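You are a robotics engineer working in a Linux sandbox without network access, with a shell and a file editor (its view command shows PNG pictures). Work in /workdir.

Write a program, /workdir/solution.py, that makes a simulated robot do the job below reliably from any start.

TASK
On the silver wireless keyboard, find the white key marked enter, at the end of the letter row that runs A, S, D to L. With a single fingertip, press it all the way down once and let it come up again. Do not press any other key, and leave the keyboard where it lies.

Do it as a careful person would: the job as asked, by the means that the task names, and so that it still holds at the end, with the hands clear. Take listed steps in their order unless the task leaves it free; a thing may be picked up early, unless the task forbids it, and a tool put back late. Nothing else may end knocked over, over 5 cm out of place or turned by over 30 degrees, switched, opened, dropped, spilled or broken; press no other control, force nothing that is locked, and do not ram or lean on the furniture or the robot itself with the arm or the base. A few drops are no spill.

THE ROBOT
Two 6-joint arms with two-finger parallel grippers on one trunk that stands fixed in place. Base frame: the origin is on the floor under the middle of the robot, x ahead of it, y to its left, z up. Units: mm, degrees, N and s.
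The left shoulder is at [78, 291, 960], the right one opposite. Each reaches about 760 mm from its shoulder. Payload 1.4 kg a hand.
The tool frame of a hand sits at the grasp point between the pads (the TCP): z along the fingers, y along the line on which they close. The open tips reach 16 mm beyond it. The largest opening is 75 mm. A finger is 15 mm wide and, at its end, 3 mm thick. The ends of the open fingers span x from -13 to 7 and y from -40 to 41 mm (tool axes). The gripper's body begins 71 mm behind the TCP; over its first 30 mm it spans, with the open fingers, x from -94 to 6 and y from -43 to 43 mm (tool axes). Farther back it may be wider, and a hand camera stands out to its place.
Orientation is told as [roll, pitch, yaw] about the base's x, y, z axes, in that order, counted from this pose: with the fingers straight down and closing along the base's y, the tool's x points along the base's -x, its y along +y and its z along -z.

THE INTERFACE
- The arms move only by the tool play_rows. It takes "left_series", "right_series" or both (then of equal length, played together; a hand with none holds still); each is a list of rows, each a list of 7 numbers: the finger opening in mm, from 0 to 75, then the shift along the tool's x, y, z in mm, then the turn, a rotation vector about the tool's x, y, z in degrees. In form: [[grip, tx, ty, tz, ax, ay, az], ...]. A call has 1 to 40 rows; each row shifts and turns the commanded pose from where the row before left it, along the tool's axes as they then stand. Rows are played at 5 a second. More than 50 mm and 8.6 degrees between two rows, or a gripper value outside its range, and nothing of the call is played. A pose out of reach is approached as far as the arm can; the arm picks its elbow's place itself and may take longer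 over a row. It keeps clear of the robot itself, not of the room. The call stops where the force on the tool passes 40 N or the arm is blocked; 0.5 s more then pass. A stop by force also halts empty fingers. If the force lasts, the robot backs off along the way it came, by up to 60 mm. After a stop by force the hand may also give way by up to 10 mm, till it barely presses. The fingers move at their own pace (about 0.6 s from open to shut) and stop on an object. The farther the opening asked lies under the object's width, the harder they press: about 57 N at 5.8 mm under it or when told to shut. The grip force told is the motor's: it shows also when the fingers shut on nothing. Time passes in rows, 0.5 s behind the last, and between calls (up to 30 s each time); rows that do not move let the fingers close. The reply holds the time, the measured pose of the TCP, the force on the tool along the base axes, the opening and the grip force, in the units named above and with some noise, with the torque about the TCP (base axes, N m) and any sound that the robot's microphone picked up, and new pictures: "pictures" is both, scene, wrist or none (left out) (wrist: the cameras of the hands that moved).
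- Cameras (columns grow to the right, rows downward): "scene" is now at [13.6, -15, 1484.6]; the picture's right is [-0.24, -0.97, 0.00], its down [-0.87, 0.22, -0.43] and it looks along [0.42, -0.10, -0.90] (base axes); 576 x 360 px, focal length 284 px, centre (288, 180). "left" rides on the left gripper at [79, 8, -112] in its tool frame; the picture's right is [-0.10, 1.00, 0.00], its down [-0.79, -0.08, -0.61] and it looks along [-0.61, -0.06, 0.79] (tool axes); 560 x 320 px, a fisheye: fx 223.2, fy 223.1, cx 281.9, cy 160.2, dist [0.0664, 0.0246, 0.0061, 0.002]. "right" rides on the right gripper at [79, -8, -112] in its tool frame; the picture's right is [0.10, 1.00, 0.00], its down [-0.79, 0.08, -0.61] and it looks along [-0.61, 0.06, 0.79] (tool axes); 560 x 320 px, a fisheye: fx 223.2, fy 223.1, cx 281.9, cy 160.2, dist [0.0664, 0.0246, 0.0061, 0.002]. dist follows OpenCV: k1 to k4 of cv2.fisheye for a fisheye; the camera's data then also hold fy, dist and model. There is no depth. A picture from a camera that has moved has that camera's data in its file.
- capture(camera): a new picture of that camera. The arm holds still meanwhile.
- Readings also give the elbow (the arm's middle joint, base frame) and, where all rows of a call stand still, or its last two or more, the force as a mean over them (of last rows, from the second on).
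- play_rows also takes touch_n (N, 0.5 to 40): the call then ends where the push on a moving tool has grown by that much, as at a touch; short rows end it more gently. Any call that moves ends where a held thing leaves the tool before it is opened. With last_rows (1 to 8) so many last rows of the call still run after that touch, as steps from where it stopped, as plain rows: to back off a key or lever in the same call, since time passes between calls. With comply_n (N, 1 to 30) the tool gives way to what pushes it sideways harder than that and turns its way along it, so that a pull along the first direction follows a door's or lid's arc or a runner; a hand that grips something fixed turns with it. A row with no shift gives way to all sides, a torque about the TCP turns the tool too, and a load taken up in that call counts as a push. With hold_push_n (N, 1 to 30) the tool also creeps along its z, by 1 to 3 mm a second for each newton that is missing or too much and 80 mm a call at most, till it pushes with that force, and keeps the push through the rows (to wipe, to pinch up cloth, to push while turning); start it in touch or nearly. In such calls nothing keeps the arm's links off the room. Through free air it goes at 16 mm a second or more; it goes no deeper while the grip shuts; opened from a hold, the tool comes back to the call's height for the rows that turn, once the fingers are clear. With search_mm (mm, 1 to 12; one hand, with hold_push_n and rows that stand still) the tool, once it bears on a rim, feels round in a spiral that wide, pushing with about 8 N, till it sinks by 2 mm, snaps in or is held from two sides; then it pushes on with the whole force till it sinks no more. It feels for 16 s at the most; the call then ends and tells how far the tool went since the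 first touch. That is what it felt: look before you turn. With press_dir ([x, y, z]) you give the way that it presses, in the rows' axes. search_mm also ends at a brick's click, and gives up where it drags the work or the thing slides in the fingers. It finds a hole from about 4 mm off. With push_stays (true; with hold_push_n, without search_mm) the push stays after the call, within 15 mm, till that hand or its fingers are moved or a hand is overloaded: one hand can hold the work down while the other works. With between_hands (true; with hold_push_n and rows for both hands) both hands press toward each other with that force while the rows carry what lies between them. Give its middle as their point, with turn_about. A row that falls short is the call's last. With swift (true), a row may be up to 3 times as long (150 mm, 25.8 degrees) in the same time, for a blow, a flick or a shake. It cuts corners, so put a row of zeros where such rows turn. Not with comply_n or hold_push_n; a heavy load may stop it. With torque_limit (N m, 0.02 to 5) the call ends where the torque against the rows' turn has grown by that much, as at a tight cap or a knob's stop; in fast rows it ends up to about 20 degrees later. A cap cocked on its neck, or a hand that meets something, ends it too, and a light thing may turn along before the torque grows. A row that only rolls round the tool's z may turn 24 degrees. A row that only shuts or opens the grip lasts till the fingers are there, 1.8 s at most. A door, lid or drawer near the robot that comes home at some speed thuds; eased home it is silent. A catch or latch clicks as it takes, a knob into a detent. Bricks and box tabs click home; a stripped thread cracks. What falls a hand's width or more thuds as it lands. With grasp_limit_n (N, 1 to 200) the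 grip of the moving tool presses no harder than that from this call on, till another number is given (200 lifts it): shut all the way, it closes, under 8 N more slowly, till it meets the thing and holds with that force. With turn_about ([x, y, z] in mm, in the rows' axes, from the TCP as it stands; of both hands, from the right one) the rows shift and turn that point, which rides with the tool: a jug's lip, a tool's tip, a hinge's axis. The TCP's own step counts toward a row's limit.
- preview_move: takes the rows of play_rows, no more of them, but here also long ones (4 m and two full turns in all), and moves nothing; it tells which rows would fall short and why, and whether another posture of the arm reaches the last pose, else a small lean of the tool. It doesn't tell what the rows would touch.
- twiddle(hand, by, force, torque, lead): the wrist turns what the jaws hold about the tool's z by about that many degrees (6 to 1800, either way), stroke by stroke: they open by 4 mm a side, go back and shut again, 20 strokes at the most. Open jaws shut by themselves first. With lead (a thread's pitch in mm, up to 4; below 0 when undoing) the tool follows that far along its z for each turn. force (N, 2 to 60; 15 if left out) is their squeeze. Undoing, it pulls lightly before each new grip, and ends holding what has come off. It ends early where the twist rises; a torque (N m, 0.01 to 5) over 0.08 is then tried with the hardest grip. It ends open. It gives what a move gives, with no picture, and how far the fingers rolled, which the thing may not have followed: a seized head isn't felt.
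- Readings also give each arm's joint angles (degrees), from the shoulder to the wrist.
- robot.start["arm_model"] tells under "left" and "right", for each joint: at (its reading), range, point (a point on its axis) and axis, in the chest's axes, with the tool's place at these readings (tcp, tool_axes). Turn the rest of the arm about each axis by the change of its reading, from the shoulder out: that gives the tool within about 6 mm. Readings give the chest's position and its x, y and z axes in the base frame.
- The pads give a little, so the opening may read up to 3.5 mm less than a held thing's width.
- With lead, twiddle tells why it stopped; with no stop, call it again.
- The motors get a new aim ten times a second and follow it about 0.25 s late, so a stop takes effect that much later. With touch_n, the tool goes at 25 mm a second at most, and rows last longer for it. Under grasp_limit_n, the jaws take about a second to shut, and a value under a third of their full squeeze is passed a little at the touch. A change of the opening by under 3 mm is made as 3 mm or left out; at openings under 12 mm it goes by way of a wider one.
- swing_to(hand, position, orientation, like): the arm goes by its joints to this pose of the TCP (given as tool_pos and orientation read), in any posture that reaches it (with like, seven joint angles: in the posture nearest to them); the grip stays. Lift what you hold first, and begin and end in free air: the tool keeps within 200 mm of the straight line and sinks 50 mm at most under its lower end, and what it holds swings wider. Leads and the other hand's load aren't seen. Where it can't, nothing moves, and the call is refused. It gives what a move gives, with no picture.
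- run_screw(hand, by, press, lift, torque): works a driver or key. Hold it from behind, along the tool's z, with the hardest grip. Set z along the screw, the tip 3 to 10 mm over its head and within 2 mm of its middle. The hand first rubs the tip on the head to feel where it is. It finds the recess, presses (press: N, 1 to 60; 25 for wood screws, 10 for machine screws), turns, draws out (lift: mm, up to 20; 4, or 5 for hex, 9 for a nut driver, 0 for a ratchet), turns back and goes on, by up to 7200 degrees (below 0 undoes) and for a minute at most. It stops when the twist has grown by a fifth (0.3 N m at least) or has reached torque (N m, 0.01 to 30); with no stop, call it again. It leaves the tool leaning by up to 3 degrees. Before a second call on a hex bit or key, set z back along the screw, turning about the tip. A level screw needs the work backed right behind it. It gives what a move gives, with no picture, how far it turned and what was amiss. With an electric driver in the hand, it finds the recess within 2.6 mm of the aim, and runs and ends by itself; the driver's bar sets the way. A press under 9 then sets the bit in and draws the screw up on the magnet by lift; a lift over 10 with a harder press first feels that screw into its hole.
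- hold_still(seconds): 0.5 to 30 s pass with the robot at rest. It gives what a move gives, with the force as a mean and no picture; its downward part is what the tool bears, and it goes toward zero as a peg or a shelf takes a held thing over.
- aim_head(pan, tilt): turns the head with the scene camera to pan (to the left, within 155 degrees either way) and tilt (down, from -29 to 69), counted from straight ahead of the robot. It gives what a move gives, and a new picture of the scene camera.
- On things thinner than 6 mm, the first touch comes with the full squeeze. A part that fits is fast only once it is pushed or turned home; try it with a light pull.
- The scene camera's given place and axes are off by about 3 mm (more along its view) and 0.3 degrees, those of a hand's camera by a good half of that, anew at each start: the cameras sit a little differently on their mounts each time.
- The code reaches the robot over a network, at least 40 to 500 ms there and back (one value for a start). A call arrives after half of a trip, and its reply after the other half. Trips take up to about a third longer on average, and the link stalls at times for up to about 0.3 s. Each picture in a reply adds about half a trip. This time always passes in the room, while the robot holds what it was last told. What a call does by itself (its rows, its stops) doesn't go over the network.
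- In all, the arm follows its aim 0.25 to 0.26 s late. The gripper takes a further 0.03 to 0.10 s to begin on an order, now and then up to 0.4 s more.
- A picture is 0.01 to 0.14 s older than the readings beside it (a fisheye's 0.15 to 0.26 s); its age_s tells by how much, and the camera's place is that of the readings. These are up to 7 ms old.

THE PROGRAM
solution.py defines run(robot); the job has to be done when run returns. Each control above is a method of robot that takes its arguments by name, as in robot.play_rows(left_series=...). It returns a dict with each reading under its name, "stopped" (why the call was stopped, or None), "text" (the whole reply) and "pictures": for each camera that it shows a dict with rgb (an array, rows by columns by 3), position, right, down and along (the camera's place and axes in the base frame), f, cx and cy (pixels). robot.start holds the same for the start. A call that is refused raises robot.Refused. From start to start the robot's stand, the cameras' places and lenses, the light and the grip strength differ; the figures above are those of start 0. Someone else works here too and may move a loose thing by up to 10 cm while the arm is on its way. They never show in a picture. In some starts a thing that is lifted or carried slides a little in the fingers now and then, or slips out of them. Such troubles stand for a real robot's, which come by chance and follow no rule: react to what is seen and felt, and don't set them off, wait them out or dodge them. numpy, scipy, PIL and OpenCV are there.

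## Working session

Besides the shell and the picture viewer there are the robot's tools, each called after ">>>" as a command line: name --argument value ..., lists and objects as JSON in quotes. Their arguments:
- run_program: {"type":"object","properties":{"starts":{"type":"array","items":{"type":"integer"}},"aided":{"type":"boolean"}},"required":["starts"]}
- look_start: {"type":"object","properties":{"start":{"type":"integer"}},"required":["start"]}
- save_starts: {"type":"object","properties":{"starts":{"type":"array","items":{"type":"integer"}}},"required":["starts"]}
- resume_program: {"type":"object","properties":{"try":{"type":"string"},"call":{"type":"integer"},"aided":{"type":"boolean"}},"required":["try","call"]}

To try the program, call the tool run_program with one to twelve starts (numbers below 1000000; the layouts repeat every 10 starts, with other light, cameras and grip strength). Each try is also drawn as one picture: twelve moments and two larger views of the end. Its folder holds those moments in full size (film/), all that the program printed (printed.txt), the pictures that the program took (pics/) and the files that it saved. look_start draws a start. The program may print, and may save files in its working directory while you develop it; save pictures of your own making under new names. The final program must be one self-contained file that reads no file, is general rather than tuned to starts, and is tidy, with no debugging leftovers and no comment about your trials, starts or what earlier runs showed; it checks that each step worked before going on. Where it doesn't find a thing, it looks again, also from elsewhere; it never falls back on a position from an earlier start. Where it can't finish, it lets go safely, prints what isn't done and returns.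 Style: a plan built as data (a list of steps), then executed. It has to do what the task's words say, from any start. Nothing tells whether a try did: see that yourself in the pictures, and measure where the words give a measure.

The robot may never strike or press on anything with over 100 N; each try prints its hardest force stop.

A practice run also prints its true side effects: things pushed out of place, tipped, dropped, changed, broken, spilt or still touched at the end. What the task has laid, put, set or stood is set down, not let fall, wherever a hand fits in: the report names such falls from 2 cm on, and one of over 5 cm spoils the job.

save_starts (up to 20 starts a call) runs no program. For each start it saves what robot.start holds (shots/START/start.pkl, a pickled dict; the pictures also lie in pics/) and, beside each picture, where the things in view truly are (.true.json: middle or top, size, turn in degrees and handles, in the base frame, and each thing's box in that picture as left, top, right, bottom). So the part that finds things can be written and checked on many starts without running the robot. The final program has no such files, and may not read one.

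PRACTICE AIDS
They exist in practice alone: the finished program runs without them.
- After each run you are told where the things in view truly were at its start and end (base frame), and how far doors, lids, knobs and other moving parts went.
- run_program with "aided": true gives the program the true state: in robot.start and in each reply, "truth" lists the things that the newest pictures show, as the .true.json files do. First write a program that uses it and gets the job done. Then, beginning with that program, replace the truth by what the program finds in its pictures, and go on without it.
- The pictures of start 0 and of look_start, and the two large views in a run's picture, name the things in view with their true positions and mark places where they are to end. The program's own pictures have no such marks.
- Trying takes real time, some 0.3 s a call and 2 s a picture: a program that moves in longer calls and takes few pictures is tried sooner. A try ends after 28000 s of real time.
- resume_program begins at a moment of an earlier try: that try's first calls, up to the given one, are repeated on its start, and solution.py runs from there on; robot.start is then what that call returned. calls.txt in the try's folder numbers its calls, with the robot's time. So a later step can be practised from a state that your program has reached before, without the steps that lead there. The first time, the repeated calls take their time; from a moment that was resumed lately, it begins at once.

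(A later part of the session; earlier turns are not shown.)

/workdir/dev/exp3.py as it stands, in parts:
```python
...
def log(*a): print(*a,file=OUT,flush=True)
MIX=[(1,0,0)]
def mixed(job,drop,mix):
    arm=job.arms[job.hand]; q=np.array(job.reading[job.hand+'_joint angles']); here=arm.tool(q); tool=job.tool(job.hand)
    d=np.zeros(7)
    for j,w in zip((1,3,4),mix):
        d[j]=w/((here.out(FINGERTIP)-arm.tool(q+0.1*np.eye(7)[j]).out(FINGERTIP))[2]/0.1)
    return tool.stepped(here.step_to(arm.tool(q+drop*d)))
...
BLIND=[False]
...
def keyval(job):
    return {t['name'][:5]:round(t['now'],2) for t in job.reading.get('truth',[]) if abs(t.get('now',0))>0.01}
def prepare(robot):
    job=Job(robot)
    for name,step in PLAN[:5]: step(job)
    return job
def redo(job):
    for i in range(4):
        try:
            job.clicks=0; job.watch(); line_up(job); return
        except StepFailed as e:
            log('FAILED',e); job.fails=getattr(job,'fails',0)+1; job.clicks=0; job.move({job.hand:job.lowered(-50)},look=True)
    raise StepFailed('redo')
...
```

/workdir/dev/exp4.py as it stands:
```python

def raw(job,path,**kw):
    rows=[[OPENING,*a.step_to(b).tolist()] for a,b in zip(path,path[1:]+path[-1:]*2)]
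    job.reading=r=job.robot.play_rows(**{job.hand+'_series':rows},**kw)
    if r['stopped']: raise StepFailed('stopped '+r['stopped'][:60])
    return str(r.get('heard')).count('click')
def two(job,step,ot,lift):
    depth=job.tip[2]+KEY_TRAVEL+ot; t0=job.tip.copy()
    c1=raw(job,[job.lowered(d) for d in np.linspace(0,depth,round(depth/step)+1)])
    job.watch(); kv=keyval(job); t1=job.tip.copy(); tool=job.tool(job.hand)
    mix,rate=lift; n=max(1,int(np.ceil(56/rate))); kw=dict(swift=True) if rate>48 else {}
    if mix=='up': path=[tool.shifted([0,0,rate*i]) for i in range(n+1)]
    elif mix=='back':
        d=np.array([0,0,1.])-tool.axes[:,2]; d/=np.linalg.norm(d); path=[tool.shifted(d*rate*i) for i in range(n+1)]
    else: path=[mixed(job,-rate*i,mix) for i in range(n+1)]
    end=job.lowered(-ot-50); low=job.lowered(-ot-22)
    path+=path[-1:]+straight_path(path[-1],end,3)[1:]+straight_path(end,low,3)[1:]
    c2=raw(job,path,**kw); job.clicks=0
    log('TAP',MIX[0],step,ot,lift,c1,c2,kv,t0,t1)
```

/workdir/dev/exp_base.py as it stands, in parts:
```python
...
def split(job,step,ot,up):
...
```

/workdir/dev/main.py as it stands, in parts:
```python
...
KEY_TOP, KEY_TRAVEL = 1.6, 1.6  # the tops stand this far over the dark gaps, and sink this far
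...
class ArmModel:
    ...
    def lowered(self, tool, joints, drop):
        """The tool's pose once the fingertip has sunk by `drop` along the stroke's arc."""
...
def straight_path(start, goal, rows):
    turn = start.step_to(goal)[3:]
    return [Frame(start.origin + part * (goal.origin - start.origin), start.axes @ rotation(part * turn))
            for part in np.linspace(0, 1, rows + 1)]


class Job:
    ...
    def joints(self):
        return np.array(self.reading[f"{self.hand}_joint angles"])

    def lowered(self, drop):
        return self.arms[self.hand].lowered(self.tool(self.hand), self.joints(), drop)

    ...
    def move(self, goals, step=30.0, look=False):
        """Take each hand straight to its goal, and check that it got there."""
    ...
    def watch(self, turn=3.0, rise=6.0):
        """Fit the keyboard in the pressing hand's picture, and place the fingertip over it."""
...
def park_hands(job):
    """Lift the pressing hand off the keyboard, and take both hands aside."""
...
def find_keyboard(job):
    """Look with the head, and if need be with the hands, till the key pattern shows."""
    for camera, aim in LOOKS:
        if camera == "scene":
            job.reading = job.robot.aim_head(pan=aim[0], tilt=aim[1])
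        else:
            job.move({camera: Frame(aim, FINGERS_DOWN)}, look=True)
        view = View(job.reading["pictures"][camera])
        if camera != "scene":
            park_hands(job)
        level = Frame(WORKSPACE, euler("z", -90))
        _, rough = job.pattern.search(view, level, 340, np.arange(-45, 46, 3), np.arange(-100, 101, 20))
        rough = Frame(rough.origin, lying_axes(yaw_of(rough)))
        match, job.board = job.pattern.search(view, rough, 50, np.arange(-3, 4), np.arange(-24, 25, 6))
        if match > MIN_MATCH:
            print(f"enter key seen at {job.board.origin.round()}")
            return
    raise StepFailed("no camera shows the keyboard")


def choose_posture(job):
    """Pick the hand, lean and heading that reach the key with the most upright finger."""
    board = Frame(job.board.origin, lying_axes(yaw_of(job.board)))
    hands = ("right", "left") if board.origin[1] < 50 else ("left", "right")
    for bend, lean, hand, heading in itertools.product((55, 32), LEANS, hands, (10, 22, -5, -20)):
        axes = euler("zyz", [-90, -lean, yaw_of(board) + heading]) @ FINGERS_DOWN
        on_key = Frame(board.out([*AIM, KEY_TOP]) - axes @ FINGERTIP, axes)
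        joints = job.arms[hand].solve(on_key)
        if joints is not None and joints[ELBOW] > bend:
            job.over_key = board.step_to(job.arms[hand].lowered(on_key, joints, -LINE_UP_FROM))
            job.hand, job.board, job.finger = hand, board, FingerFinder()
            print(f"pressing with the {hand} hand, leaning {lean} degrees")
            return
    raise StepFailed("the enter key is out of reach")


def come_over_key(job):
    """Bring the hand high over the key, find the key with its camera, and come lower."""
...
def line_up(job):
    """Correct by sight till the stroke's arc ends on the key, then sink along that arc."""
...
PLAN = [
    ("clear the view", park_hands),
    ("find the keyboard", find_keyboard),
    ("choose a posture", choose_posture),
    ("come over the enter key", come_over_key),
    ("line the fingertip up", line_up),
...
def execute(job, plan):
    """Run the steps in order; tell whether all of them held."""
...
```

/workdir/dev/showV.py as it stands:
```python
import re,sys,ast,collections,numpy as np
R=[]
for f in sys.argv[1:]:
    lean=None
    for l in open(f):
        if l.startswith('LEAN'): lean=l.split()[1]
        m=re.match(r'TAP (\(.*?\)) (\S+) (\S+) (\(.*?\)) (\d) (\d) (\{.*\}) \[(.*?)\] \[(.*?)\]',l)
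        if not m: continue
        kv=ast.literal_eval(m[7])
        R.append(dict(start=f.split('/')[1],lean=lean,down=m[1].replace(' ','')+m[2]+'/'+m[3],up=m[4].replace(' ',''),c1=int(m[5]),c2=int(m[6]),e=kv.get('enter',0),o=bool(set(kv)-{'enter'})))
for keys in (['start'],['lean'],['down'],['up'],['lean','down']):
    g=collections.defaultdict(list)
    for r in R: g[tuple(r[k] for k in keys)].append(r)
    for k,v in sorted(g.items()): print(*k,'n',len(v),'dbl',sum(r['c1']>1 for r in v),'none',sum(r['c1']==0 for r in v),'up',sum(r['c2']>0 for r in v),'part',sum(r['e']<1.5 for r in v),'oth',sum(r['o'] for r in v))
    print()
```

>>> run_program --starts '[160,161,162,164,165,166,167,168,169]' --aided true

```text
start 160: the program ran to its end; ended at 637 s after 365 calls; force stops 0; side effects: none; picture: runs/020_start160/film.png
truly, at the start (base frame, mm): enter key middle [577.0, -15.0, 749.0], slid to -0.0 (shut 0.0, open 2.0); alt key middle [539.0, 193.0, 746.0], slid to -0.0 (shut 0.0, open 2.0); control key middle [539.0, 222.0, 746.0], slid to -0.0 (shut 0.0, open 2.0); space key middle [539.0, 100.0, 746.0], slid to -0.0 (shut 0.0, open 2.0); letter z key middle [558.0, 183.0, 748.0], slid to -0.0 (shut 0.0, open 2.0); letter x key middle [558.0, 163.0, 748.0], slid to -0.0 (shut 0.0, open 2.0); letter c key middle [558.0, 144.0, 748.0], slid to -0.0 (shut 0.0, open 2.0); shift key middle [558.0, 214.0, 748.0], slid to -0.0 (shut 0.0, open 2.0); letter v key middle [558.0, 124.0, 748.0], slid to -0.0 (shut 0.0, open 2.0); letter b key middle [558.0, 105.0, 748.0], slid to -0.0 (shut 0.0, open 2.0); forward arrow key middle [539.0, -27.0, 746.0], slid to -0.0 (shut 0.0, open 2.0); letter s key middle [577.0, 173.0, 749.0], slid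 to -0.0 (shut 0.0, open 2.0); letter a key middle [577.0, 193.0, 749.0], slid to -0.0 (shut 0.0, open 2.0); letter d key middle [577.0, 154.0, 749.0], slid to -0.0 (shut 0.0, open 2.0); letter n key middle [558.0, 85.0, 748.0], slid to -0.0 (shut 0.0, open 2.0); letter f key middle [577.0, 134.0, 749.0], slid to -0.0 (shut 0.0, open 2.0)
truly, at the end (base frame, mm): enter key middle [578.0, -14.0, 749.0], slid to -0.0 (shut 0.0, open 2.0); control key middle [540.0, 222.0, 746.0], slid to -0.0 (shut 0.0, open 2.0); alt key middle [540.0, 193.0, 746.0], slid to -0.0 (shut 0.0, open 2.0); shift key middle [558.0, 215.0, 748.0], slid to -0.0 (shut 0.0, open 2.0); letter z key middle [558.0, 183.0, 748.0], slid to -0.0 (shut 0.0, open 2.0); caps key middle [577.0, 220.0, 749.0], slid to -0.0 (shut 0.0, open 2.0); letter x key middle [559.0, 164.0, 748.0], slid to -0.0 (shut 0.0, open 2.0); letter a key middle [577.0, 193.0, 749.0], slid to -0.0 (shut 0.0, open 2.0); tab key middle [595.0, 222.0, 750.0], slid to -0.0 (shut 0.0, open 2.0); letter c key middle [559.0, 144.0, 748.0], slid to -0.0 (shut 0.0, open 2.0); letter s key middle [577.0, 173.0, 749.0], slid to -0.0 (shut 0.0, open 2.0); letter q key middle [596.0, 198.0, 750.0], slid to -0.0 (shut 0.0, open 2.0); letter d key middle [577.0, 154.0, 749.0], slid to -0.0 (shut 0.0, open 2.0); letter v key middle [559.0, 125.0, 748.0], slid to -0.0 (shut 0.0, open 2.0); number one key middle [614.0, 227.0, 752.0], slid to -0.0 (shut 0.0, open 2.0); space key middle [540.0, 100.0, 746.0], slid to -0.0 (shut 0.0, open 2.0)
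truly, parts that move: enter key slides from 0 (shut) to 2 (open) mm: -0 at the start, -0 to 1.6 on the way, -0 at the end; alt key slides from 0 (shut) to 2 (open) mm: -0 at the start, -0 to -0 on the way, -0 at the end; control key slides from 0 (shut) to 2 (open) mm: -0 at the start, -0 to -0 on the way, -0 at the end; space key slides from 0 (shut) to 2 (open) mm: -0 at the start, -0 to -0 on the way, -0 at the end; letter z key slides from 0 (shut) to 2 (open) mm: -0 at the start, -0 to -0 on the way, -0 at the end; letter x key slides from 0 (shut) to 2 (open) mm: -0 at the start, -0 to -0 on the way, -0 at the end; letter c key slides from 0 (shut) to 2 (open) mm: -0 at the start, -0 to -0 on the way, -0 at the end; shift key slides from 0 (shut) to 2 (open) mm: -0 at the start, -0 to -0 on the way, -0 at the end
enter key seen at [576. -10. 756.]
pressing with the right hand, leaning 35 degrees

start 161: the program ran to its end; ended at 562 s after 289 calls; force stops 0; side effects: none; picture: runs/020_start161/film.png
truly, at the start (base frame, mm): enter key middle [527.0, -65.0, 749.0], slid to -0.0 (shut 0.0, open 2.0); space key middle [489.0, 50.0, 746.0], slid to -0.0 (shut 0.0, open 2.0); alt key middle [489.0, 143.0, 746.0], slid to -0.0 (shut 0.0, open 2.0); control key middle [489.0, 172.0, 746.0], slid to -0.0 (shut 0.0, open 2.0); letter c key middle [508.0, 94.0, 748.0], slid to -0.0 (shut 0.0, open 2.0); letter v key middle [508.0, 74.0, 748.0], slid to -0.0 (shut 0.0, open 2.0); letter x key middle [508.0, 113.0, 748.0], slid to -0.0 (shut 0.0, open 2.0); letter b key middle [508.0, 55.0, 748.0], slid to -0.0 (shut 0.0, open 2.0); letter z key middle [508.0, 133.0, 748.0], slid to -0.0 (shut 0.0, open 2.0); forward arrow key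 middle [489.0, -77.0, 746.0], slid to -0.0 (shut 0.0, open 2.0); letter n key middle [508.0, 35.0, 748.0], slid to -0.0 (shut 0.0, open 2.0); letter m key middle [508.0, 16.0, 748.0], slid to -0.0 (shut 0.0, open 2.0); shift key middle [508.0, 164.0, 748.0], slid to -0.0 (shut 0.0, open 2.0); down arrow key middle [489.0, -57.0, 746.0], slid to -0.0 (shut 0.0, open 2.0); back arrow key middle [489.0, -38.0, 746.0], slid to -0.0 (shut 0.0, open 2.0); comma key middle [508.0, -4.0, 748.0], slid to -0.0 (shut 0.0, open 2.0)
truly, at the end (base frame, mm): enter key middle [528.0, -64.0, 749.0], slid to -0.0 (shut 0.0, open 2.0); control key middle [490.0, 172.0, 746.0], slid to -0.0 (shut 0.0, open 2.0); shift key middle [508.0, 165.0, 748.0], slid to -0.0 (shut 0.0, open 2.0); alt key middle [490.0, 143.0, 746.0], slid to -0.0 (shut 0.0, open 2.0); caps key middle [527.0, 170.0, 749.0], slid to -0.0 (shut 0.0, open 2.0); letter z key middle [509.0, 133.0, 748.0], slid to -0.0 (shut 0.0, open 2.0); tab key middle [546.0, 172.0, 750.0], slid to -0.0 (shut 0.0, open 2.0); letter a key middle [527.0, 143.0, 749.0], slid to -0.0 (shut 0.0, open 2.0); letter x key middle [509.0, 114.0, 748.0], slid to -0.0 (shut 0.0, open 2.0); number one key middle [564.0, 177.0, 752.0], slid to -0.0 (shut 0.0, open 2.0); letter s key middle [527.0, 124.0, 749.0], slid to -0.0 (shut 0.0, open 2.0); letter c key middle [509.0, 94.0, 748.0], slid to -0.0 (shut 0.0, open 2.0); up arrow key middle [509.0, -69.0, 748.0], slid to -0.0 (shut 0.0, open 2.0); letter w key middle [546.0, 129.0, 750.0], slid to -0.0 (shut 0.0, open 2.0); letter d key middle [527.0, 104.0, 749.0], slid to -0.0 (shut 0.0, open 2.0); number three key middle [564.0, 138.0, 752.0], slid to -0.0 (shut 0.0, open 2.0)
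truly, parts that move: enter key slides from 0 (shut) to 2 (open) mm: -0 at the start, -0 to 1.6 on the way, -0 at the end; space key slides from 0 (shut) to 2 (open) mm: -0 at the start, -0 to -0 on the way, -0 at the end; alt key slides from 0 (shut) to 2 (open) mm: -0 at the start, -0 to -0 on the way, -0 at the end; control key slides from 0 (shut) to 2 (open) mm: -0 at the start, -0 to -0 on the way, -0 at the end; letter c key slides from 0 (shut) to 2 (open) mm: -0 at the start, -0 to -0 on the way, -0 at the end; letter v key slides from 0 (shut) to 2 (open) mm: -0 at the start, -0 to -0 on the way, -0 at the end; letter x key slides from 0 (shut) to 2 (open) mm: -0 at the start, -0 to -0 on the way, -0 at the end; letter b key slides from 0 (shut) to 2 (open) mm: -0 at the start, -0 to -0 on the way, -0 at the end
enter key seen at [524. -56. 750.]
pressing with the right hand, leaning 35 degrees

start 162: the program ran to its end; ended at 616 s after 319 calls; force stops 0; side effects: none; picture: runs/020_start162/film.png
truly, at the start (base frame, mm): enter key middle [527.0, -15.0, 749.0], slid to -0.0 (shut 0.0, open 2.0); space key middle [489.0, 100.0, 746.0], slid to -0.0 (shut 0.0, open 2.0); letter b key middle [508.0, 105.0, 748.0], slid to -0.0 (shut 0.0, open 2.0); alt key middle [489.0, 193.0, 746.0], slid to -0.0 (shut 0.0, open 2.0); letter v key middle [508.0, 124.0, 748.0], slid to -0.0 (shut 0.0, open 2.0); letter n key middle [508.0, 85.0, 748.0], slid to -0.0 (shut 0.0, open 2.0); letter c key middle [508.0, 144.0, 748.0], slid to -0.0 (shut 0.0, open 2.0); letter m key middle [508.0, 66.0, 748.0], slid to -0.0 (shut 0.0, open 2.0); letter x key middle [508.0, 163.0, 748.0], slid to -0.0 (shut 0.0, open 2.0); back arrow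 key middle [489.0, 12.0, 746.0], slid to -0.0 (shut 0.0, open 2.0); comma key middle [508.0, 46.0, 748.0], slid to -0.0 (shut 0.0, open 2.0); letter z key middle [508.0, 183.0, 748.0], slid to -0.0 (shut 0.0, open 2.0); control key middle [489.0, 222.0, 746.0], slid to -0.0 (shut 0.0, open 2.0); letter g key middle [527.0, 115.0, 749.0], slid to -0.0 (shut 0.0, open 2.0); letter h key middle [527.0, 95.0, 749.0], slid to -0.0 (shut 0.0, open 2.0); full stop key middle [508.0, 27.0, 748.0], slid to -0.0 (shut 0.0, open 2.0)
truly, at the end (base frame, mm): enter key middle [528.0, -14.0, 749.0], slid to -0.0 (shut 0.0, open 2.0); control key middle [490.0, 222.0, 746.0], slid to -0.0 (shut 0.0, open 2.0); alt key middle [490.0, 193.0, 746.0], slid to -0.0 (shut 0.0, open 2.0); shift key middle [508.0, 215.0, 748.0], slid to -0.0 (shut 0.0, open 2.0); caps key middle [527.0, 220.0, 749.0], slid to -0.0 (shut 0.0, open 2.0); letter z key middle [509.0, 183.0, 748.0], slid to -0.0 (shut 0.0, open 2.0); letter a key middle [527.0, 193.0, 749.0], slid to -0.0 (shut 0.0, open 2.0); letter x key middle [509.0, 164.0, 748.0], slid to -0.0 (shut 0.0, open 2.0); tab key middle [546.0, 222.0, 750.0], slid to -0.0 (shut 0.0, open 2.0); letter s key middle [527.0, 174.0, 749.0], slid to -0.0 (shut 0.0, open 2.0); letter c key middle [509.0, 144.0, 748.0], slid to -0.0 (shut 0.0, open 2.0); letter q key middle [546.0, 198.0, 750.0], slid to -0.0 (shut 0.0, open 2.0); number one key middle [564.0, 227.0, 752.0], slid to -0.0 (shut 0.0, open 2.0); letter d key middle [527.0, 154.0, 749.0], slid to -0.0 (shut 0.0, open 2.0); letter w key middle [546.0, 179.0, 750.0], slid to -0.0 (shut 0.0, open 2.0); letter v key middle [509.0, 125.0, 748.0], slid to -0.0 (shut 0.0, open 2.0)
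truly, parts that move: enter key slides from 0 (shut) to 2 (open) mm: -0 at the start, -0 to 1.6 on the way, -0 at the end; space key slides from 0 (shut) to 2 (open) mm: -0 at the start, -0 to -0 on the way, -0 at the end; letter b key slides from 0 (shut) to 2 (open) mm: -0 at the start, -0 to -0 on the way, -0 at the end; alt key slides from 0 (shut) to 2 (open) mm: -0 at the start, -0 to -0 on the way, -0 at the end; letter v key slides from 0 (shut) to 2 (open) mm: -0 at the start, -0 to -0 on the way, -0 at the end; letter n key slides from 0 (shut) to 2 (open) mm: -0 at the start, -0 to -0 on the way, -0 at the end; letter c key slides from 0 (shut) to 2 (open) mm: -0 at the start, -0 to -0 on the way, -0 at the end; letter m key slides from 0 (shut) to 2 (open) mm: -0 at the start, -0 to -0 on the way, -0 at the end
enter key seen at [522. -14. 759.]
pressing with the right hand, leaning 35 degrees

start 164: the program ran to its end; ended at 722 s after 339 calls; force stops 0; side effects: none; picture: runs/020_start164/film.png
truly, at the start (base frame, mm): enter key middle [577.0, -15.0, 749.0], slid to -0.0 (shut 0.0, open 2.0); space key middle [539.0, 100.0, 746.0], slid to -0.0 (shut 0.0, open 2.0); alt key middle [539.0, 193.0, 746.0], slid to -0.0 (shut 0.0, open 2.0); letter v key middle [558.0, 124.0, 748.0], slid to -0.0 (shut 0.0, open 2.0); letter c key middle [558.0, 144.0, 748.0], slid to -0.0 (shut 0.0, open 2.0); control key middle [539.0, 222.0, 746.0], slid to -0.0 (shut 0.0, open 2.0); letter b key middle [558.0, 105.0, 748.0], slid to -0.0 (shut 0.0, open 2.0); letter x key middle [558.0, 163.0, 748.0], slid to -0.0 (shut 0.0, open 2.0); letter n key middle [558.0, 85.0, 748.0], slid to -0.0 (shut 0.0, open 2.0); letter z key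 middle [558.0, 183.0, 748.0], slid to -0.0 (shut 0.0, open 2.0); letter m key middle [558.0, 66.0, 748.0], slid to -0.0 (shut 0.0, open 2.0); back arrow key middle [539.0, 12.0, 746.0], slid to -0.0 (shut 0.0, open 2.0); comma key middle [558.0, 46.0, 748.0], slid to -0.0 (shut 0.0, open 2.0); shift key middle [558.0, 214.0, 748.0], slid to -0.0 (shut 0.0, open 2.0); letter f key middle [577.0, 134.0, 749.0], slid to -0.0 (shut 0.0, open 2.0); letter g key middle [577.0, 115.0, 749.0], slid to -0.0 (shut 0.0, open 2.0)
truly, at the end (base frame, mm): enter key middle [581.0, -13.0, 749.0], slid to -0.0 (shut 0.0, open 2.0); control key middle [540.0, 223.0, 746.0], slid to -0.0 (shut 0.0, open 2.0); alt key middle [541.0, 194.0, 746.0], slid to -0.0 (shut 0.0, open 2.0); shift key middle [559.0, 216.0, 748.0], slid to -0.0 (shut 0.0, open 2.0); letter z key middle [560.0, 184.0, 748.0], slid to -0.0 (shut 0.0, open 2.0); caps key middle [578.0, 221.0, 749.0], slid to -0.0 (shut 0.0, open 2.0); letter x key middle [560.0, 165.0, 748.0], slid to -0.0 (shut 0.0, open 2.0); letter a key middle [578.0, 194.0, 749.0], slid to -0.0 (shut 0.0, open 2.0); tab key middle [596.0, 224.0, 750.0], slid to -0.0 (shut 0.0, open 2.0); letter c key middle [560.0, 145.0, 748.0], slid to -0.0 (shut 0.0, open 2.0); letter s key middle [578.0, 175.0, 749.0], slid to -0.0 (shut 0.0, open 2.0); letter q key middle [597.0, 200.0, 750.0], slid to -0.0 (shut 0.0, open 2.0); letter d key middle [579.0, 155.0, 749.0], slid to -0.0 (shut 0.0, open 2.0); letter v key middle [561.0, 126.0, 748.0], slid to -0.0 (shut 0.0, open 2.0); number one key middle [615.0, 229.0, 752.0], slid to -0.0 (shut 0.0, open 2.0); space key middle [542.0, 101.0, 746.0], slid to -0.0 (shut 0.0, open 2.0)
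truly, parts that move: enter key slides from 0 (shut) to 2 (open) mm: -0 at the start, -0 to 1.6 on the way, -0 at the end; space key slides from 0 (shut) to 2 (open) mm: -0 at the start, -0 to -0 on the way, -0 at the end; alt key slides from 0 (shut) to 2 (open) mm: -0 at the start, -0 to -0 on the way, -0 at the end; letter v key slides from 0 (shut) to 2 (open) mm: -0 at the start, -0 to -0 on the way, -0 at the end; letter c key slides from 0 (shut) to 2 (open) mm: -0 at the start, -0 to -0 on the way, -0 at the end; control key slides from 0 (shut) to 2 (open) mm: -0 at the start, -0 to -0 on the way, -0 at the end; letter b key slides from 0 (shut) to 2 (open) mm: -0 at the start, -0 to -0 on the way, -0 at the end; letter x key slides from 0 (shut) to 2 (open) mm: -0 at the start, -0 to -0 on the way, -0 at the end
enter key seen at [585. -18. 753.]
pressing with the right hand, leaning 35 degrees

start 165: the program ran to its end; ended at 602 s after 310 calls; force stops 0; side effects: none; picture: runs/020_start165/film.png
truly, at the start (base frame, mm): enter key middle [527.0, -65.0, 749.0], slid to -0.0 (shut 0.0, open 2.0); space key middle [489.0, 50.0, 746.0], slid to -0.0 (shut 0.0, open 2.0); letter b key middle [508.0, 55.0, 748.0], slid to -0.0 (shut 0.0, open 2.0); alt key middle [489.0, 143.0, 746.0], slid to -0.0 (shut 0.0, open 2.0); back arrow key middle [489.0, -38.0, 746.0], slid to -0.0 (shut 0.0, open 2.0); letter n key middle [508.0, 35.0, 748.0], slid to -0.0 (shut 0.0, open 2.0); letter v key middle [508.0, 74.0, 748.0], slid to -0.0 (shut 0.0, open 2.0); letter m key middle [508.0, 16.0, 748.0], slid to -0.0 (shut 0.0, open 2.0); letter c key middle [508.0, 94.0, 748.0], slid to -0.0 (shut 0.0, open 2.0); comma key middle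 [508.0, -4.0, 748.0], slid to -0.0 (shut 0.0, open 2.0); letter x key middle [508.0, 113.0, 748.0], slid to -0.0 (shut 0.0, open 2.0); down arrow key middle [489.0, -57.0, 746.0], slid to -0.0 (shut 0.0, open 2.0); full stop key middle [508.0, -23.0, 748.0], slid to -0.0 (shut 0.0, open 2.0); control key middle [489.0, 172.0, 746.0], slid to -0.0 (shut 0.0, open 2.0); letter z key middle [508.0, 133.0, 748.0], slid to -0.0 (shut 0.0, open 2.0); letter h key middle [527.0, 45.0, 749.0], slid to -0.0 (shut 0.0, open 2.0)
truly, at the end (base frame, mm): enter key middle [528.0, -64.0, 749.0], slid to -0.0 (shut 0.0, open 2.0); control key middle [490.0, 172.0, 746.0], slid to -0.0 (shut 0.0, open 2.0); shift key middle [508.0, 165.0, 748.0], slid to -0.0 (shut 0.0, open 2.0); alt key middle [490.0, 143.0, 746.0], slid to -0.0 (shut 0.0, open 2.0); caps key middle [527.0, 170.0, 749.0], slid to -0.0 (shut 0.0, open 2.0); letter z key middle [508.0, 133.0, 748.0], slid to -0.0 (shut 0.0, open 2.0); tab key middle [545.0, 172.0, 750.0], slid to -0.0 (shut 0.0, open 2.0); letter a key middle [527.0, 143.0, 749.0], slid to -0.0 (shut 0.0, open 2.0); forward arrow key middle [491.0, -77.0, 746.0], slid to -0.0 (shut 0.0, open 2.0); letter x key middle [508.0, 114.0, 748.0], slid to -0.0 (shut 0.0, open 2.0); letter q key middle [546.0, 148.0, 750.0], slid to -0.0 (shut 0.0, open 2.0); letter s key middle [527.0, 123.0, 749.0], slid to -0.0 (shut 0.0, open 2.0); down arrow key middle [490.0, -57.0, 746.0], slid to -0.0 (shut 0.0, open 2.0); up arrow key middle [509.0, -69.0, 748.0], slid to -0.0 (shut 0.0, open 2.0); letter c key middle [509.0, 94.0, 748.0], slid to -0.0 (shut 0.0, open 2.0); number two key middle [564.0, 158.0, 752.0], slid to -0.0 (shut 0.0, open 2.0)
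truly, parts that move: enter key slides from 0 (shut) to 2 (open) mm: -0 at the start, -0 to 1.6 on the way, -0 at the end; space key slides from 0 (shut) to 2 (open) mm: -0 at the start, -0 to -0 on the way, -0 at the end; letter b key slides from 0 (shut) to 2 (open) mm: -0 at the start, -0 to -0 on the way, -0 at the end; alt key slides from 0 (shut) to 2 (open) mm: -0 at the start, -0 to -0 on the way, -0 at the end; back arrow key slides from 0 (shut) to 2 (open) mm: -0 at the start, -0 to -0 on the way, -0 at the end; letter n key slides from 0 (shut) to 2 (open) mm: -0 at the start, -0 to -0 on the way, -0 at the end; letter v key slides from 0 (shut) to 2 (open) mm: -0 at the start, -0 to -0 on the way, -0 at the end; letter m key slides from 0 (shut) to 2 (open) mm: -0 at the start, -0 to -0 on the way, -0 at the end
enter key seen at [524. -65. 759.]
pressing with the right hand, leaning 35 degrees

start 166: the program ran to its end; ended at 613 s after 289 calls; force stops 0; side effects: none; picture: runs/020_start166/film.png
truly, at the start (base frame, mm): enter key middle [527.0, -15.0, 749.0], slid to -0.0 (shut 0.0, open 2.0); alt key middle [489.0, 193.0, 746.0], slid to -0.0 (shut 0.0, open 2.0); space key middle [489.0, 100.0, 746.0], slid to -0.0 (shut 0.0, open 2.0); control key middle [489.0, 222.0, 746.0], slid to -0.0 (shut 0.0, open 2.0); letter c key middle [508.0, 144.0, 748.0], slid to -0.0 (shut 0.0, open 2.0); letter x key middle [508.0, 163.0, 748.0], slid to -0.0 (shut 0.0, open 2.0); letter v key middle [508.0, 124.0, 748.0], slid to -0.0 (shut 0.0, open 2.0); letter z key middle [508.0, 183.0, 748.0], slid to -0.0 (shut 0.0, open 2.0); letter b key middle [508.0, 105.0, 748.0], slid to -0.0 (shut 0.0, open 2.0); shift key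 middle [508.0, 214.0, 748.0], slid to -0.0 (shut 0.0, open 2.0); letter n key middle [508.0, 85.0, 748.0], slid to -0.0 (shut 0.0, open 2.0); letter d key middle [527.0, 154.0, 749.0], slid to -0.0 (shut 0.0, open 2.0); letter m key middle [508.0, 66.0, 748.0], slid to -0.0 (shut 0.0, open 2.0); letter f key middle [527.0, 134.0, 749.0], slid to -0.0 (shut 0.0, open 2.0); letter s key middle [527.0, 173.0, 749.0], slid to -0.0 (shut 0.0, open 2.0); letter g key middle [527.0, 115.0, 749.0], slid to -0.0 (shut 0.0, open 2.0)
truly, at the end (base frame, mm): enter key middle [529.0, -14.0, 749.0], slid to -0.0 (shut 0.0, open 2.0); control key middle [490.0, 222.0, 746.0], slid to -0.0 (shut 0.0, open 2.0); alt key middle [490.0, 193.0, 746.0], slid to -0.0 (shut 0.0, open 2.0); shift key middle [509.0, 215.0, 748.0], slid to -0.0 (shut 0.0, open 2.0); caps key middle [527.0, 220.0, 749.0], slid to -0.0 (shut 0.0, open 2.0); letter z key middle [509.0, 184.0, 748.0], slid to -0.0 (shut 0.0, open 2.0); letter a key middle [527.0, 193.0, 749.0], slid to -0.0 (shut 0.0, open 2.0); letter x key middle [509.0, 164.0, 748.0], slid to -0.0 (shut 0.0, open 2.0); tab key middle [546.0, 223.0, 750.0], slid to -0.0 (shut 0.0, open 2.0); letter s key middle [527.0, 174.0, 749.0], slid to -0.0 (shut 0.0, open 2.0); letter c key middle [509.0, 145.0, 748.0], slid to -0.0 (shut 0.0, open 2.0); letter q key middle [546.0, 198.0, 750.0], slid to -0.0 (shut 0.0, open 2.0); number one key middle [564.0, 228.0, 752.0], slid to -0.0 (shut 0.0, open 2.0); letter d key middle [528.0, 154.0, 749.0], slid to -0.0 (shut 0.0, open 2.0); letter w key middle [546.0, 179.0, 750.0], slid to -0.0 (shut 0.0, open 2.0); number two key middle [564.0, 208.0, 752.0], slid to -0.0 (shut 0.0, open 2.0)
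truly, parts that move: enter key slides from 0 (shut) to 2 (open) mm: -0 at the start, -0 to 1.6 on the way, -0 at the end; alt key slides from 0 (shut) to 2 (open) mm: -0 at the start, -0 to -0 on the way, -0 at the end; space key slides from 0 (shut) to 2 (open) mm: -0 at the start, -0 to -0 on the way, -0 at the end; control key slides from 0 (shut) to 2 (open) mm: -0 at the start, -0 to -0 on the way, -0 at the end; letter c key slides from 0 (shut) to 2 (open) mm: -0 at the start, -0 to -0 on the way, -0 at the end; letter x key slides from 0 (shut) to 2 (open) mm: -0 at the start, -0 to -0 on the way, -0 at the end; letter v key slides from 0 (shut) to 2 (open) mm: -0 at the start, -0 to -0 on the way, -0 at the end; letter z key slides from 0 (shut) to 2 (open) mm: -0 at the start, -0 to -0 on the way, -0 at the end
enter key seen at [530. -10. 759.]
pressing with the right hand, leaning 35 degrees

start 167: the program ran to its end; ended at 599 s after 310 calls; force stops 0; side effects: none; picture: runs/020_start167/film.png
truly, at the start (base frame, mm): enter key middle [627.0, -15.0, 749.0], slid to -0.0 (shut 0.0, open 2.0); space key middle [589.0, 100.0, 746.0], slid to -0.0 (shut 0.0, open 2.0); alt key middle [589.0, 193.0, 746.0], slid to -0.0 (shut 0.0, open 2.0); control key middle [589.0, 222.0, 746.0], slid to -0.0 (shut 0.0, open 2.0); letter v key middle [608.0, 124.0, 748.0], slid to -0.0 (shut 0.0, open 2.0); letter b key middle [608.0, 105.0, 748.0], slid to -0.0 (shut 0.0, open 2.0); letter c key middle [608.0, 144.0, 748.0], slid to -0.0 (shut 0.0, open 2.0); letter n key middle [608.0, 85.0, 748.0], slid to -0.0 (shut 0.0, open 2.0); letter x key middle [608.0, 163.0, 748.0], slid to -0.0 (shut 0.0, open 2.0); back arrow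 key middle [589.0, 12.0, 746.0], slid to -0.0 (shut 0.0, open 2.0); forward arrow key middle [589.0, -27.0, 746.0], slid to -0.0 (shut 0.0, open 2.0); letter m key middle [608.0, 66.0, 748.0], slid to -0.0 (shut 0.0, open 2.0); letter z key middle [608.0, 183.0, 748.0], slid to -0.0 (shut 0.0, open 2.0); comma key middle [608.0, 46.0, 748.0], slid to -0.0 (shut 0.0, open 2.0); down arrow key middle [589.0, -7.0, 746.0], slid to -0.0 (shut 0.0, open 2.0); shift key middle [608.0, 214.0, 748.0], slid to -0.0 (shut 0.0, open 2.0)
truly, at the end (base frame, mm): enter key middle [628.0, -14.0, 749.0], slid to -0.0 (shut 0.0, open 2.0); control key middle [590.0, 222.0, 746.0], slid to -0.0 (shut 0.0, open 2.0); alt key middle [590.0, 193.0, 746.0], slid to -0.0 (shut 0.0, open 2.0); shift key middle [608.0, 215.0, 748.0], slid to -0.0 (shut 0.0, open 2.0); letter z key middle [609.0, 183.0, 748.0], slid to -0.0 (shut 0.0, open 2.0); caps key middle [627.0, 220.0, 749.0], slid to -0.0 (shut 0.0, open 2.0); letter x key middle [609.0, 164.0, 748.0], slid to -0.0 (shut 0.0, open 2.0); letter a key middle [627.0, 193.0, 749.0], slid to -0.0 (shut 0.0, open 2.0); letter c key middle [609.0, 144.0, 748.0], slid to -0.0 (shut 0.0, open 2.0); tab key middle [646.0, 222.0, 750.0], slid to -0.0 (shut 0.0, open 2.0)
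truly, parts that move: enter key slides from 0 (shut) to 2 (open) mm: -0 at the start, -0 to 1.6 on the way, -0 at the end; space key slides from 0 (shut) to 2 (open) mm: -0 at the start, -0 to -0 on the way, -0 at the end; alt key slides from 0 (shut) to 2 (open) mm: -0 at the start, -0 to -0 on the way, -0 at the end; control key slides from 0 (shut) to 2 (open) mm: -0 at the start, -0 to -0 on the way, -0 at the end; letter v key slides from 0 (shut) to 2 (open) mm: -0 at the start, -0 to -0 on the way, -0 at the end; letter b key slides from 0 (shut) to 2 (open) mm: -0 at the start, -0 to -0 on the way, -0 at the end; letter c key slides from 0 (shut) to 2 (open) mm: -0 at the start, -0 to -0 on the way, -0 at the end; letter n key slides from 0 (shut) to 2 (open) mm: -0 at the start, -0 to -0 on the way, -0 at the end
enter key seen at [619. -10. 764.]
pressing with the right hand, leaning 40 degrees

start 168: the program ran to its end; ended at 670 s after 340 calls; force stops 0; side effects: none; picture: runs/020_start168/film.png
truly, at the start (base frame, mm): enter key middle [577.0, -15.0, 749.0], slid to -0.0 (shut 0.0, open 2.0); space key middle [539.0, 100.0, 746.0], slid to -0.0 (shut 0.0, open 2.0); alt key middle [539.0, 193.0, 746.0], slid to -0.0 (shut 0.0, open 2.0); control key middle [539.0, 222.0, 746.0], slid to -0.0 (shut 0.0, open 2.0); letter c key middle [558.0, 144.0, 748.0], slid to -0.0 (shut 0.0, open 2.0); letter v key middle [558.0, 124.0, 748.0], slid to -0.0 (shut 0.0, open 2.0); letter x key middle [558.0, 163.0, 748.0], slid to -0.0 (shut 0.0, open 2.0); letter b key middle [558.0, 105.0, 748.0], slid to -0.0 (shut 0.0, open 2.0); letter z key middle [558.0, 183.0, 748.0], slid to -0.0 (shut 0.0, open 2.0); letter n key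 middle [558.0, 85.0, 748.0], slid to -0.0 (shut 0.0, open 2.0); letter m key middle [558.0, 66.0, 748.0], slid to -0.0 (shut 0.0, open 2.0); shift key middle [558.0, 214.0, 748.0], slid to -0.0 (shut 0.0, open 2.0); back arrow key middle [539.0, 12.0, 746.0], slid to -0.0 (shut 0.0, open 2.0); comma key middle [558.0, 46.0, 748.0], slid to -0.0 (shut 0.0, open 2.0); letter f key middle [577.0, 134.0, 749.0], slid to -0.0 (shut 0.0, open 2.0); letter d key middle [577.0, 154.0, 749.0], slid to -0.0 (shut 0.0, open 2.0)
truly, at the end (base frame, mm): enter key middle [579.0, -14.0, 749.0], slid to -0.0 (shut 0.0, open 2.0); control key middle [540.0, 222.0, 746.0], slid to -0.0 (shut 0.0, open 2.0); alt key middle [540.0, 193.0, 746.0], slid to -0.0 (shut 0.0, open 2.0); shift key middle [559.0, 215.0, 748.0], slid to -0.0 (shut 0.0, open 2.0); letter z key middle [559.0, 184.0, 748.0], slid to -0.0 (shut 0.0, open 2.0); caps key middle [577.0, 220.0, 749.0], slid to -0.0 (shut 0.0, open 2.0); letter x key middle [559.0, 164.0, 748.0], slid to -0.0 (shut 0.0, open 2.0); letter a key middle [577.0, 193.0, 749.0], slid to -0.0 (shut 0.0, open 2.0); tab key middle [596.0, 223.0, 750.0], slid to -0.0 (shut 0.0, open 2.0); letter c key middle [559.0, 145.0, 748.0], slid to -0.0 (shut 0.0, open 2.0); letter s key middle [578.0, 174.0, 749.0], slid to -0.0 (shut 0.0, open 2.0); letter q key middle [596.0, 198.0, 750.0], slid to -0.0 (shut 0.0, open 2.0); letter d key middle [578.0, 154.0, 749.0], slid to -0.0 (shut 0.0, open 2.0); letter v key middle [559.0, 125.0, 748.0], slid to -0.0 (shut 0.0, open 2.0); space key middle [541.0, 101.0, 746.0], slid to -0.0 (shut 0.0, open 2.0); number one key middle [614.0, 228.0, 752.0], slid to -0.0 (shut 0.0, open 2.0)
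truly, parts that move: enter key slides from 0 (shut) to 2 (open) mm: -0 at the start, -0 to 1.6 on the way, -0 at the end; space key slides from 0 (shut) to 2 (open) mm: -0 at the start, -0 to -0 on the way, -0 at the end; alt key slides from 0 (shut) to 2 (open) mm: -0 at the start, -0 to -0 on the way, -0 at the end; control key slides from 0 (shut) to 2 (open) mm: -0 at the start, -0 to -0 on the way, -0 at the end; letter c key slides from 0 (shut) to 2 (open) mm: -0 at the start, -0 to -0 on the way, -0 at the end; letter v key slides from 0 (shut) to 2 (open) mm: -0 at the start, -0 to -0 on the way, -0 at the end; letter x key slides from 0 (shut) to 2 (open) mm: -0 at the start, -0 to -0 on the way, -0 at the end; letter b key slides from 0 (shut) to 2 (open) mm: -0 at the start, -0 to -0 on the way, -0 at the end
enter key seen at [576. -10. 750.]
pressing with the right hand, leaning 35 degrees

start 169: the program ran to its end; ended at 628 s after 336 calls; force stops 0; side effects: none; picture: runs/020_start169/film.png
truly, at the start (base frame, mm): enter key middle [527.0, -65.0, 749.0], slid to -0.0 (shut 0.0, open 2.0); alt key middle [489.0, 143.0, 746.0], slid to -0.0 (shut 0.0, open 2.0); space key middle [489.0, 50.0, 746.0], slid to -0.0 (shut 0.0, open 2.0); control key middle [489.0, 172.0, 746.0], slid to -0.0 (shut 0.0, open 2.0); letter c key middle [508.0, 94.0, 748.0], slid to -0.0 (shut 0.0, open 2.0); letter x key middle [508.0, 113.0, 748.0], slid to -0.0 (shut 0.0, open 2.0); letter v key middle [508.0, 74.0, 748.0], slid to -0.0 (shut 0.0, open 2.0); letter z key middle [508.0, 133.0, 748.0], slid to -0.0 (shut 0.0, open 2.0); letter b key middle [508.0, 55.0, 748.0], slid to -0.0 (shut 0.0, open 2.0); shift key middle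 [508.0, 164.0, 748.0], slid to -0.0 (shut 0.0, open 2.0); up arrow key middle [508.0, -70.0, 748.0], slid to -0.0 (shut 0.0, open 2.0); letter n key middle [508.0, 35.0, 748.0], slid to -0.0 (shut 0.0, open 2.0); letter d key middle [527.0, 104.0, 749.0], slid to -0.0 (shut 0.0, open 2.0); letter f key middle [527.0, 84.0, 749.0], slid to -0.0 (shut 0.0, open 2.0); letter s key middle [527.0, 123.0, 749.0], slid to -0.0 (shut 0.0, open 2.0); letter m key middle [508.0, 16.0, 748.0], slid to -0.0 (shut 0.0, open 2.0)
truly, at the end (base frame, mm): enter key middle [528.0, -64.0, 749.0], slid to -0.0 (shut 0.0, open 2.0); control key middle [490.0, 172.0, 746.0], slid to -0.0 (shut 0.0, open 2.0); shift key middle [508.0, 165.0, 748.0], slid to -0.0 (shut 0.0, open 2.0); alt key middle [490.0, 143.0, 746.0], slid to -0.0 (shut 0.0, open 2.0); caps key middle [527.0, 170.0, 749.0], slid to -0.0 (shut 0.0, open 2.0); letter z key middle [509.0, 133.0, 748.0], slid to -0.0 (shut 0.0, open 2.0); tab key middle [546.0, 173.0, 750.0], slid to -0.0 (shut 0.0, open 2.0); letter a key middle [527.0, 143.0, 749.0], slid to -0.0 (shut 0.0, open 2.0); letter x key middle [509.0, 114.0, 748.0], slid to -0.0 (shut 0.0, open 2.0); number one key middle [564.0, 177.0, 752.0], slid to -0.0 (shut 0.0, open 2.0); letter q key middle [546.0, 148.0, 750.0], slid to -0.0 (shut 0.0, open 2.0); letter s key middle [527.0, 124.0, 749.0], slid to -0.0 (shut 0.0, open 2.0); down arrow key middle [491.0, -57.0, 746.0], slid to -0.0 (shut 0.0, open 2.0); letter c key middle [509.0, 94.0, 748.0], slid to -0.0 (shut 0.0, open 2.0); number two key middle [564.0, 158.0, 752.0], slid to -0.0 (shut 0.0, open 2.0); up arrow key middle [510.0, -69.0, 748.0], slid to -0.0 (shut 0.0, open 2.0)
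truly, parts that move: enter key slides from 0 (shut) to 2 (open) mm: -0 at the start, -0 to 1.6 on the way, -0 at the end; alt key slides from 0 (shut) to 2 (open) mm: -0 at the start, -0 to -0 on the way, -0 at the end; space key slides from 0 (shut) to 2 (open) mm: -0 at the start, -0 to -0 on the way, -0 at the end; control key slides from 0 (shut) to 2 (open) mm: -0 at the start, -0 to -0 on the way, -0 at the end; letter c key slides from 0 (shut) to 2 (open) mm: -0 at the start, -0 to -0 on the way, -0 at the end; letter x key slides from 0 (shut) to 2 (open) mm: -0 at the start, -0 to -0 on the way, -0 at the end; letter v key slides from 0 (shut) to 2 (open) mm: -0 at the start, -0 to -0 on the way, -0 at the end; letter z key slides from 0 (shut) to 2 (open) mm: -0 at the start, -0 to -0 on the way, -0 at the end
enter key seen at [526. -64. 756.]
pressing with the right hand, leaning 35 degrees
```

```bash
cd /workdir; python3 dev/showV.py runs/020*/exp.txt | head -16; grep -h FAILED runs/020*/exp.txt | sort | uniq -c; python3 - <<'E'
import re,glob,numpy as np,ast
np.set_printoptions(precision=1,suppress=True)
for f in sorted(glob.glob('runs/020*/exp.txt')):
    T=[]
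    for l in open(f):
        m=re.match(r'TAP \(two\).*\) (\d) (\d) (\{.*\}) \[(.*?)\] \[(.*?)\]',l)
        if m: T.append([*map(float,m[4].split()),*map(float,m[5].split()),ast.literal_eval(m[3]).get('enter',0)])
    T=np.array(T); print(f[9:17],'land mean',T[:,3:6].mean(0),'min',T[:,3:6].min(0),'max',T[:,3:6].max(0),'depth',T[:,6].min())
E
```

```text
020_start160 n 48 dbl 1 none 0 up 0 part 0 oth 0
020_start161 n 48 dbl 2 none 0 up 0 part 0 oth 0
020_start162 n 48 dbl 2 none 0 up 0 part 0 oth 0
020_start164 n 48 dbl 0 none 0 up 0 part 0 oth 0
020_start165 n 48 dbl 0 none 0 up 0 part 0 oth 0
020_start166 n 48 dbl 1 none 0 up 0 part 0 oth 0
020_start167 n 48 dbl 2 none 0 up 0 part 0 oth 0
020_start168 n 48 dbl 3 none 0 up 0 part 0 oth 0
020_start169 n 48 dbl 1 none 0 up 0 part 0 oth 0

0 n 432 dbl 12 none 0 up 0 part 0 oth 0

(one)2/15 n 324 dbl 10 none 0 up 0 part 0 oth 0
(two)2/15 n 108 dbl 2 none 0 up 0 part 0 oth 0

(one) n 324 dbl 10 none 0 up 0 part 0 oth 0
     10 FAILED 2 clicks were heard instead of one
start160 land mean [ 2.7 -0.7 -3. ] min [-0.3 -2.9 -3.5] max [ 5.4  1.1 -2.7] depth 1.6
start161 land mean [ 2.4 -1.4 -3.1] min [ 0.4 -3.4 -3.3] max [ 5.4  0.8 -2.7] depth 1.6
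start162 land mean [ 2.7 -0.5 -3.1] min [ 1.3 -1.8 -3.3] max [ 4.2  0.6 -2.9] depth 1.6
start164 land mean [0.7 2.1 1.2] min [-0.6  0.9  0.9] max [2.3 3.6 1.4] depth 1.6
start165 land mean [ 2.6 -1.5 -4.2] min [ 0.3 -4.  -4.7] max [ 4.9  1.  -3.9] depth 1.6
start166 land mean [ 2.1  0.4 -3.7] min [-0.8 -3.  -4.1] max [ 3.9  2.8 -3.4] depth 1.6
start167 land mean [ 3.  -0.4 -4.3] min [ 0.7 -1.5 -4.8] max [ 5.4  1.2 -3.9] depth 1.6
start168 land mean [ 3.  -0.3 -3. ] min [ 1.8 -2.1 -3.2] max [ 5.2  1.3 -2.8] depth 1.6
start169 land mean [ 1.4  0.6 -0.9] min [-0.2 -1.7 -1.3] max [ 3.   3.  -0.5] depth 1.6
```

```bash
cd /workdir; cat > dev/e18.py <<'E'

def run(robot):
    global LEANS
    job=prepare(robot); rng=np.random.default_rng(int(abs(robot.start['left_tool_pos'][0])*10))
    x=job.board.origin[0]; leans=(40,44) if x>610 else (30,36,42) if x>560 else (22,30,36,42)
    bad=0
    for k in range(24):
        try:
            lean=leans[k%len(leans)]
            BLIND[0]=False; MIX[0]=(.8,.2,0); job.clicks=0
            LEANS=[lean]; job.move({job.hand:job.lowered(-80)}); job.tip=None
            choose_posture(job); come_over_key(job); line_up(job); log('LEAN',lean,job.joints())
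            for b in range(4):
                el=float(rng.choice([.1,.2,.3,.4])); wr=float(rng.choice([-.06,0,.06,.12]))
                MIX[0]=(round(1-el-wr,2),el,wr); job.watch(); BLIND[0]=True
                for step in rng.permutation([.9,1.4,2,3,4.2]):
                    redo(job); depth=job.tip[2]+KEY_TRAVEL+15; t0=job.tip.copy()
                    c1=raw(job,[job.lowered(d) for d in np.linspace(0,depth,round(depth/step)+1)])
                    job.watch(); kv=keyval(job); t1=job.tip.copy()
                    top=mixed(job,-80,(.8,.2,0)); end=job.lowered(-70); low=job.lowered(-37)
                    c2=raw(job,[job.lowered(0),top,top,end]+straight_path(end,low,3)[1:],swift=True); job.clicks=0
                    log('TAP',MIX[0],step,15,'(sw)',c1,c2,kv,t0,t1)
                BLIND[0]=False; job.clicks=0; job.move({job.hand:job.lowered(3)},look=True)
        except (StepFailed,robot.Refused) as e:
            log('FAILED block',e); bad+=1; BLIND[0]=False; job.clicks=0; LEANS=range(35,61,5); MIX[0]=(.8,.2,0)
            if bad>3 or not execute(job,PLAN[:4]): return
    BLIND[0]=False; park_hands(job)
E
cat dev/main.py dev/exp3.py dev/exp4.py dev/e18.py | sed 's/print(f"pressing with/log(f"pressing with/; s/print(f"enter key seen/log(f"enter key seen/' > solution.py; python3 -c "import ast;ast.parse(open('solution.py').read())"
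```

```text
(no output)
```

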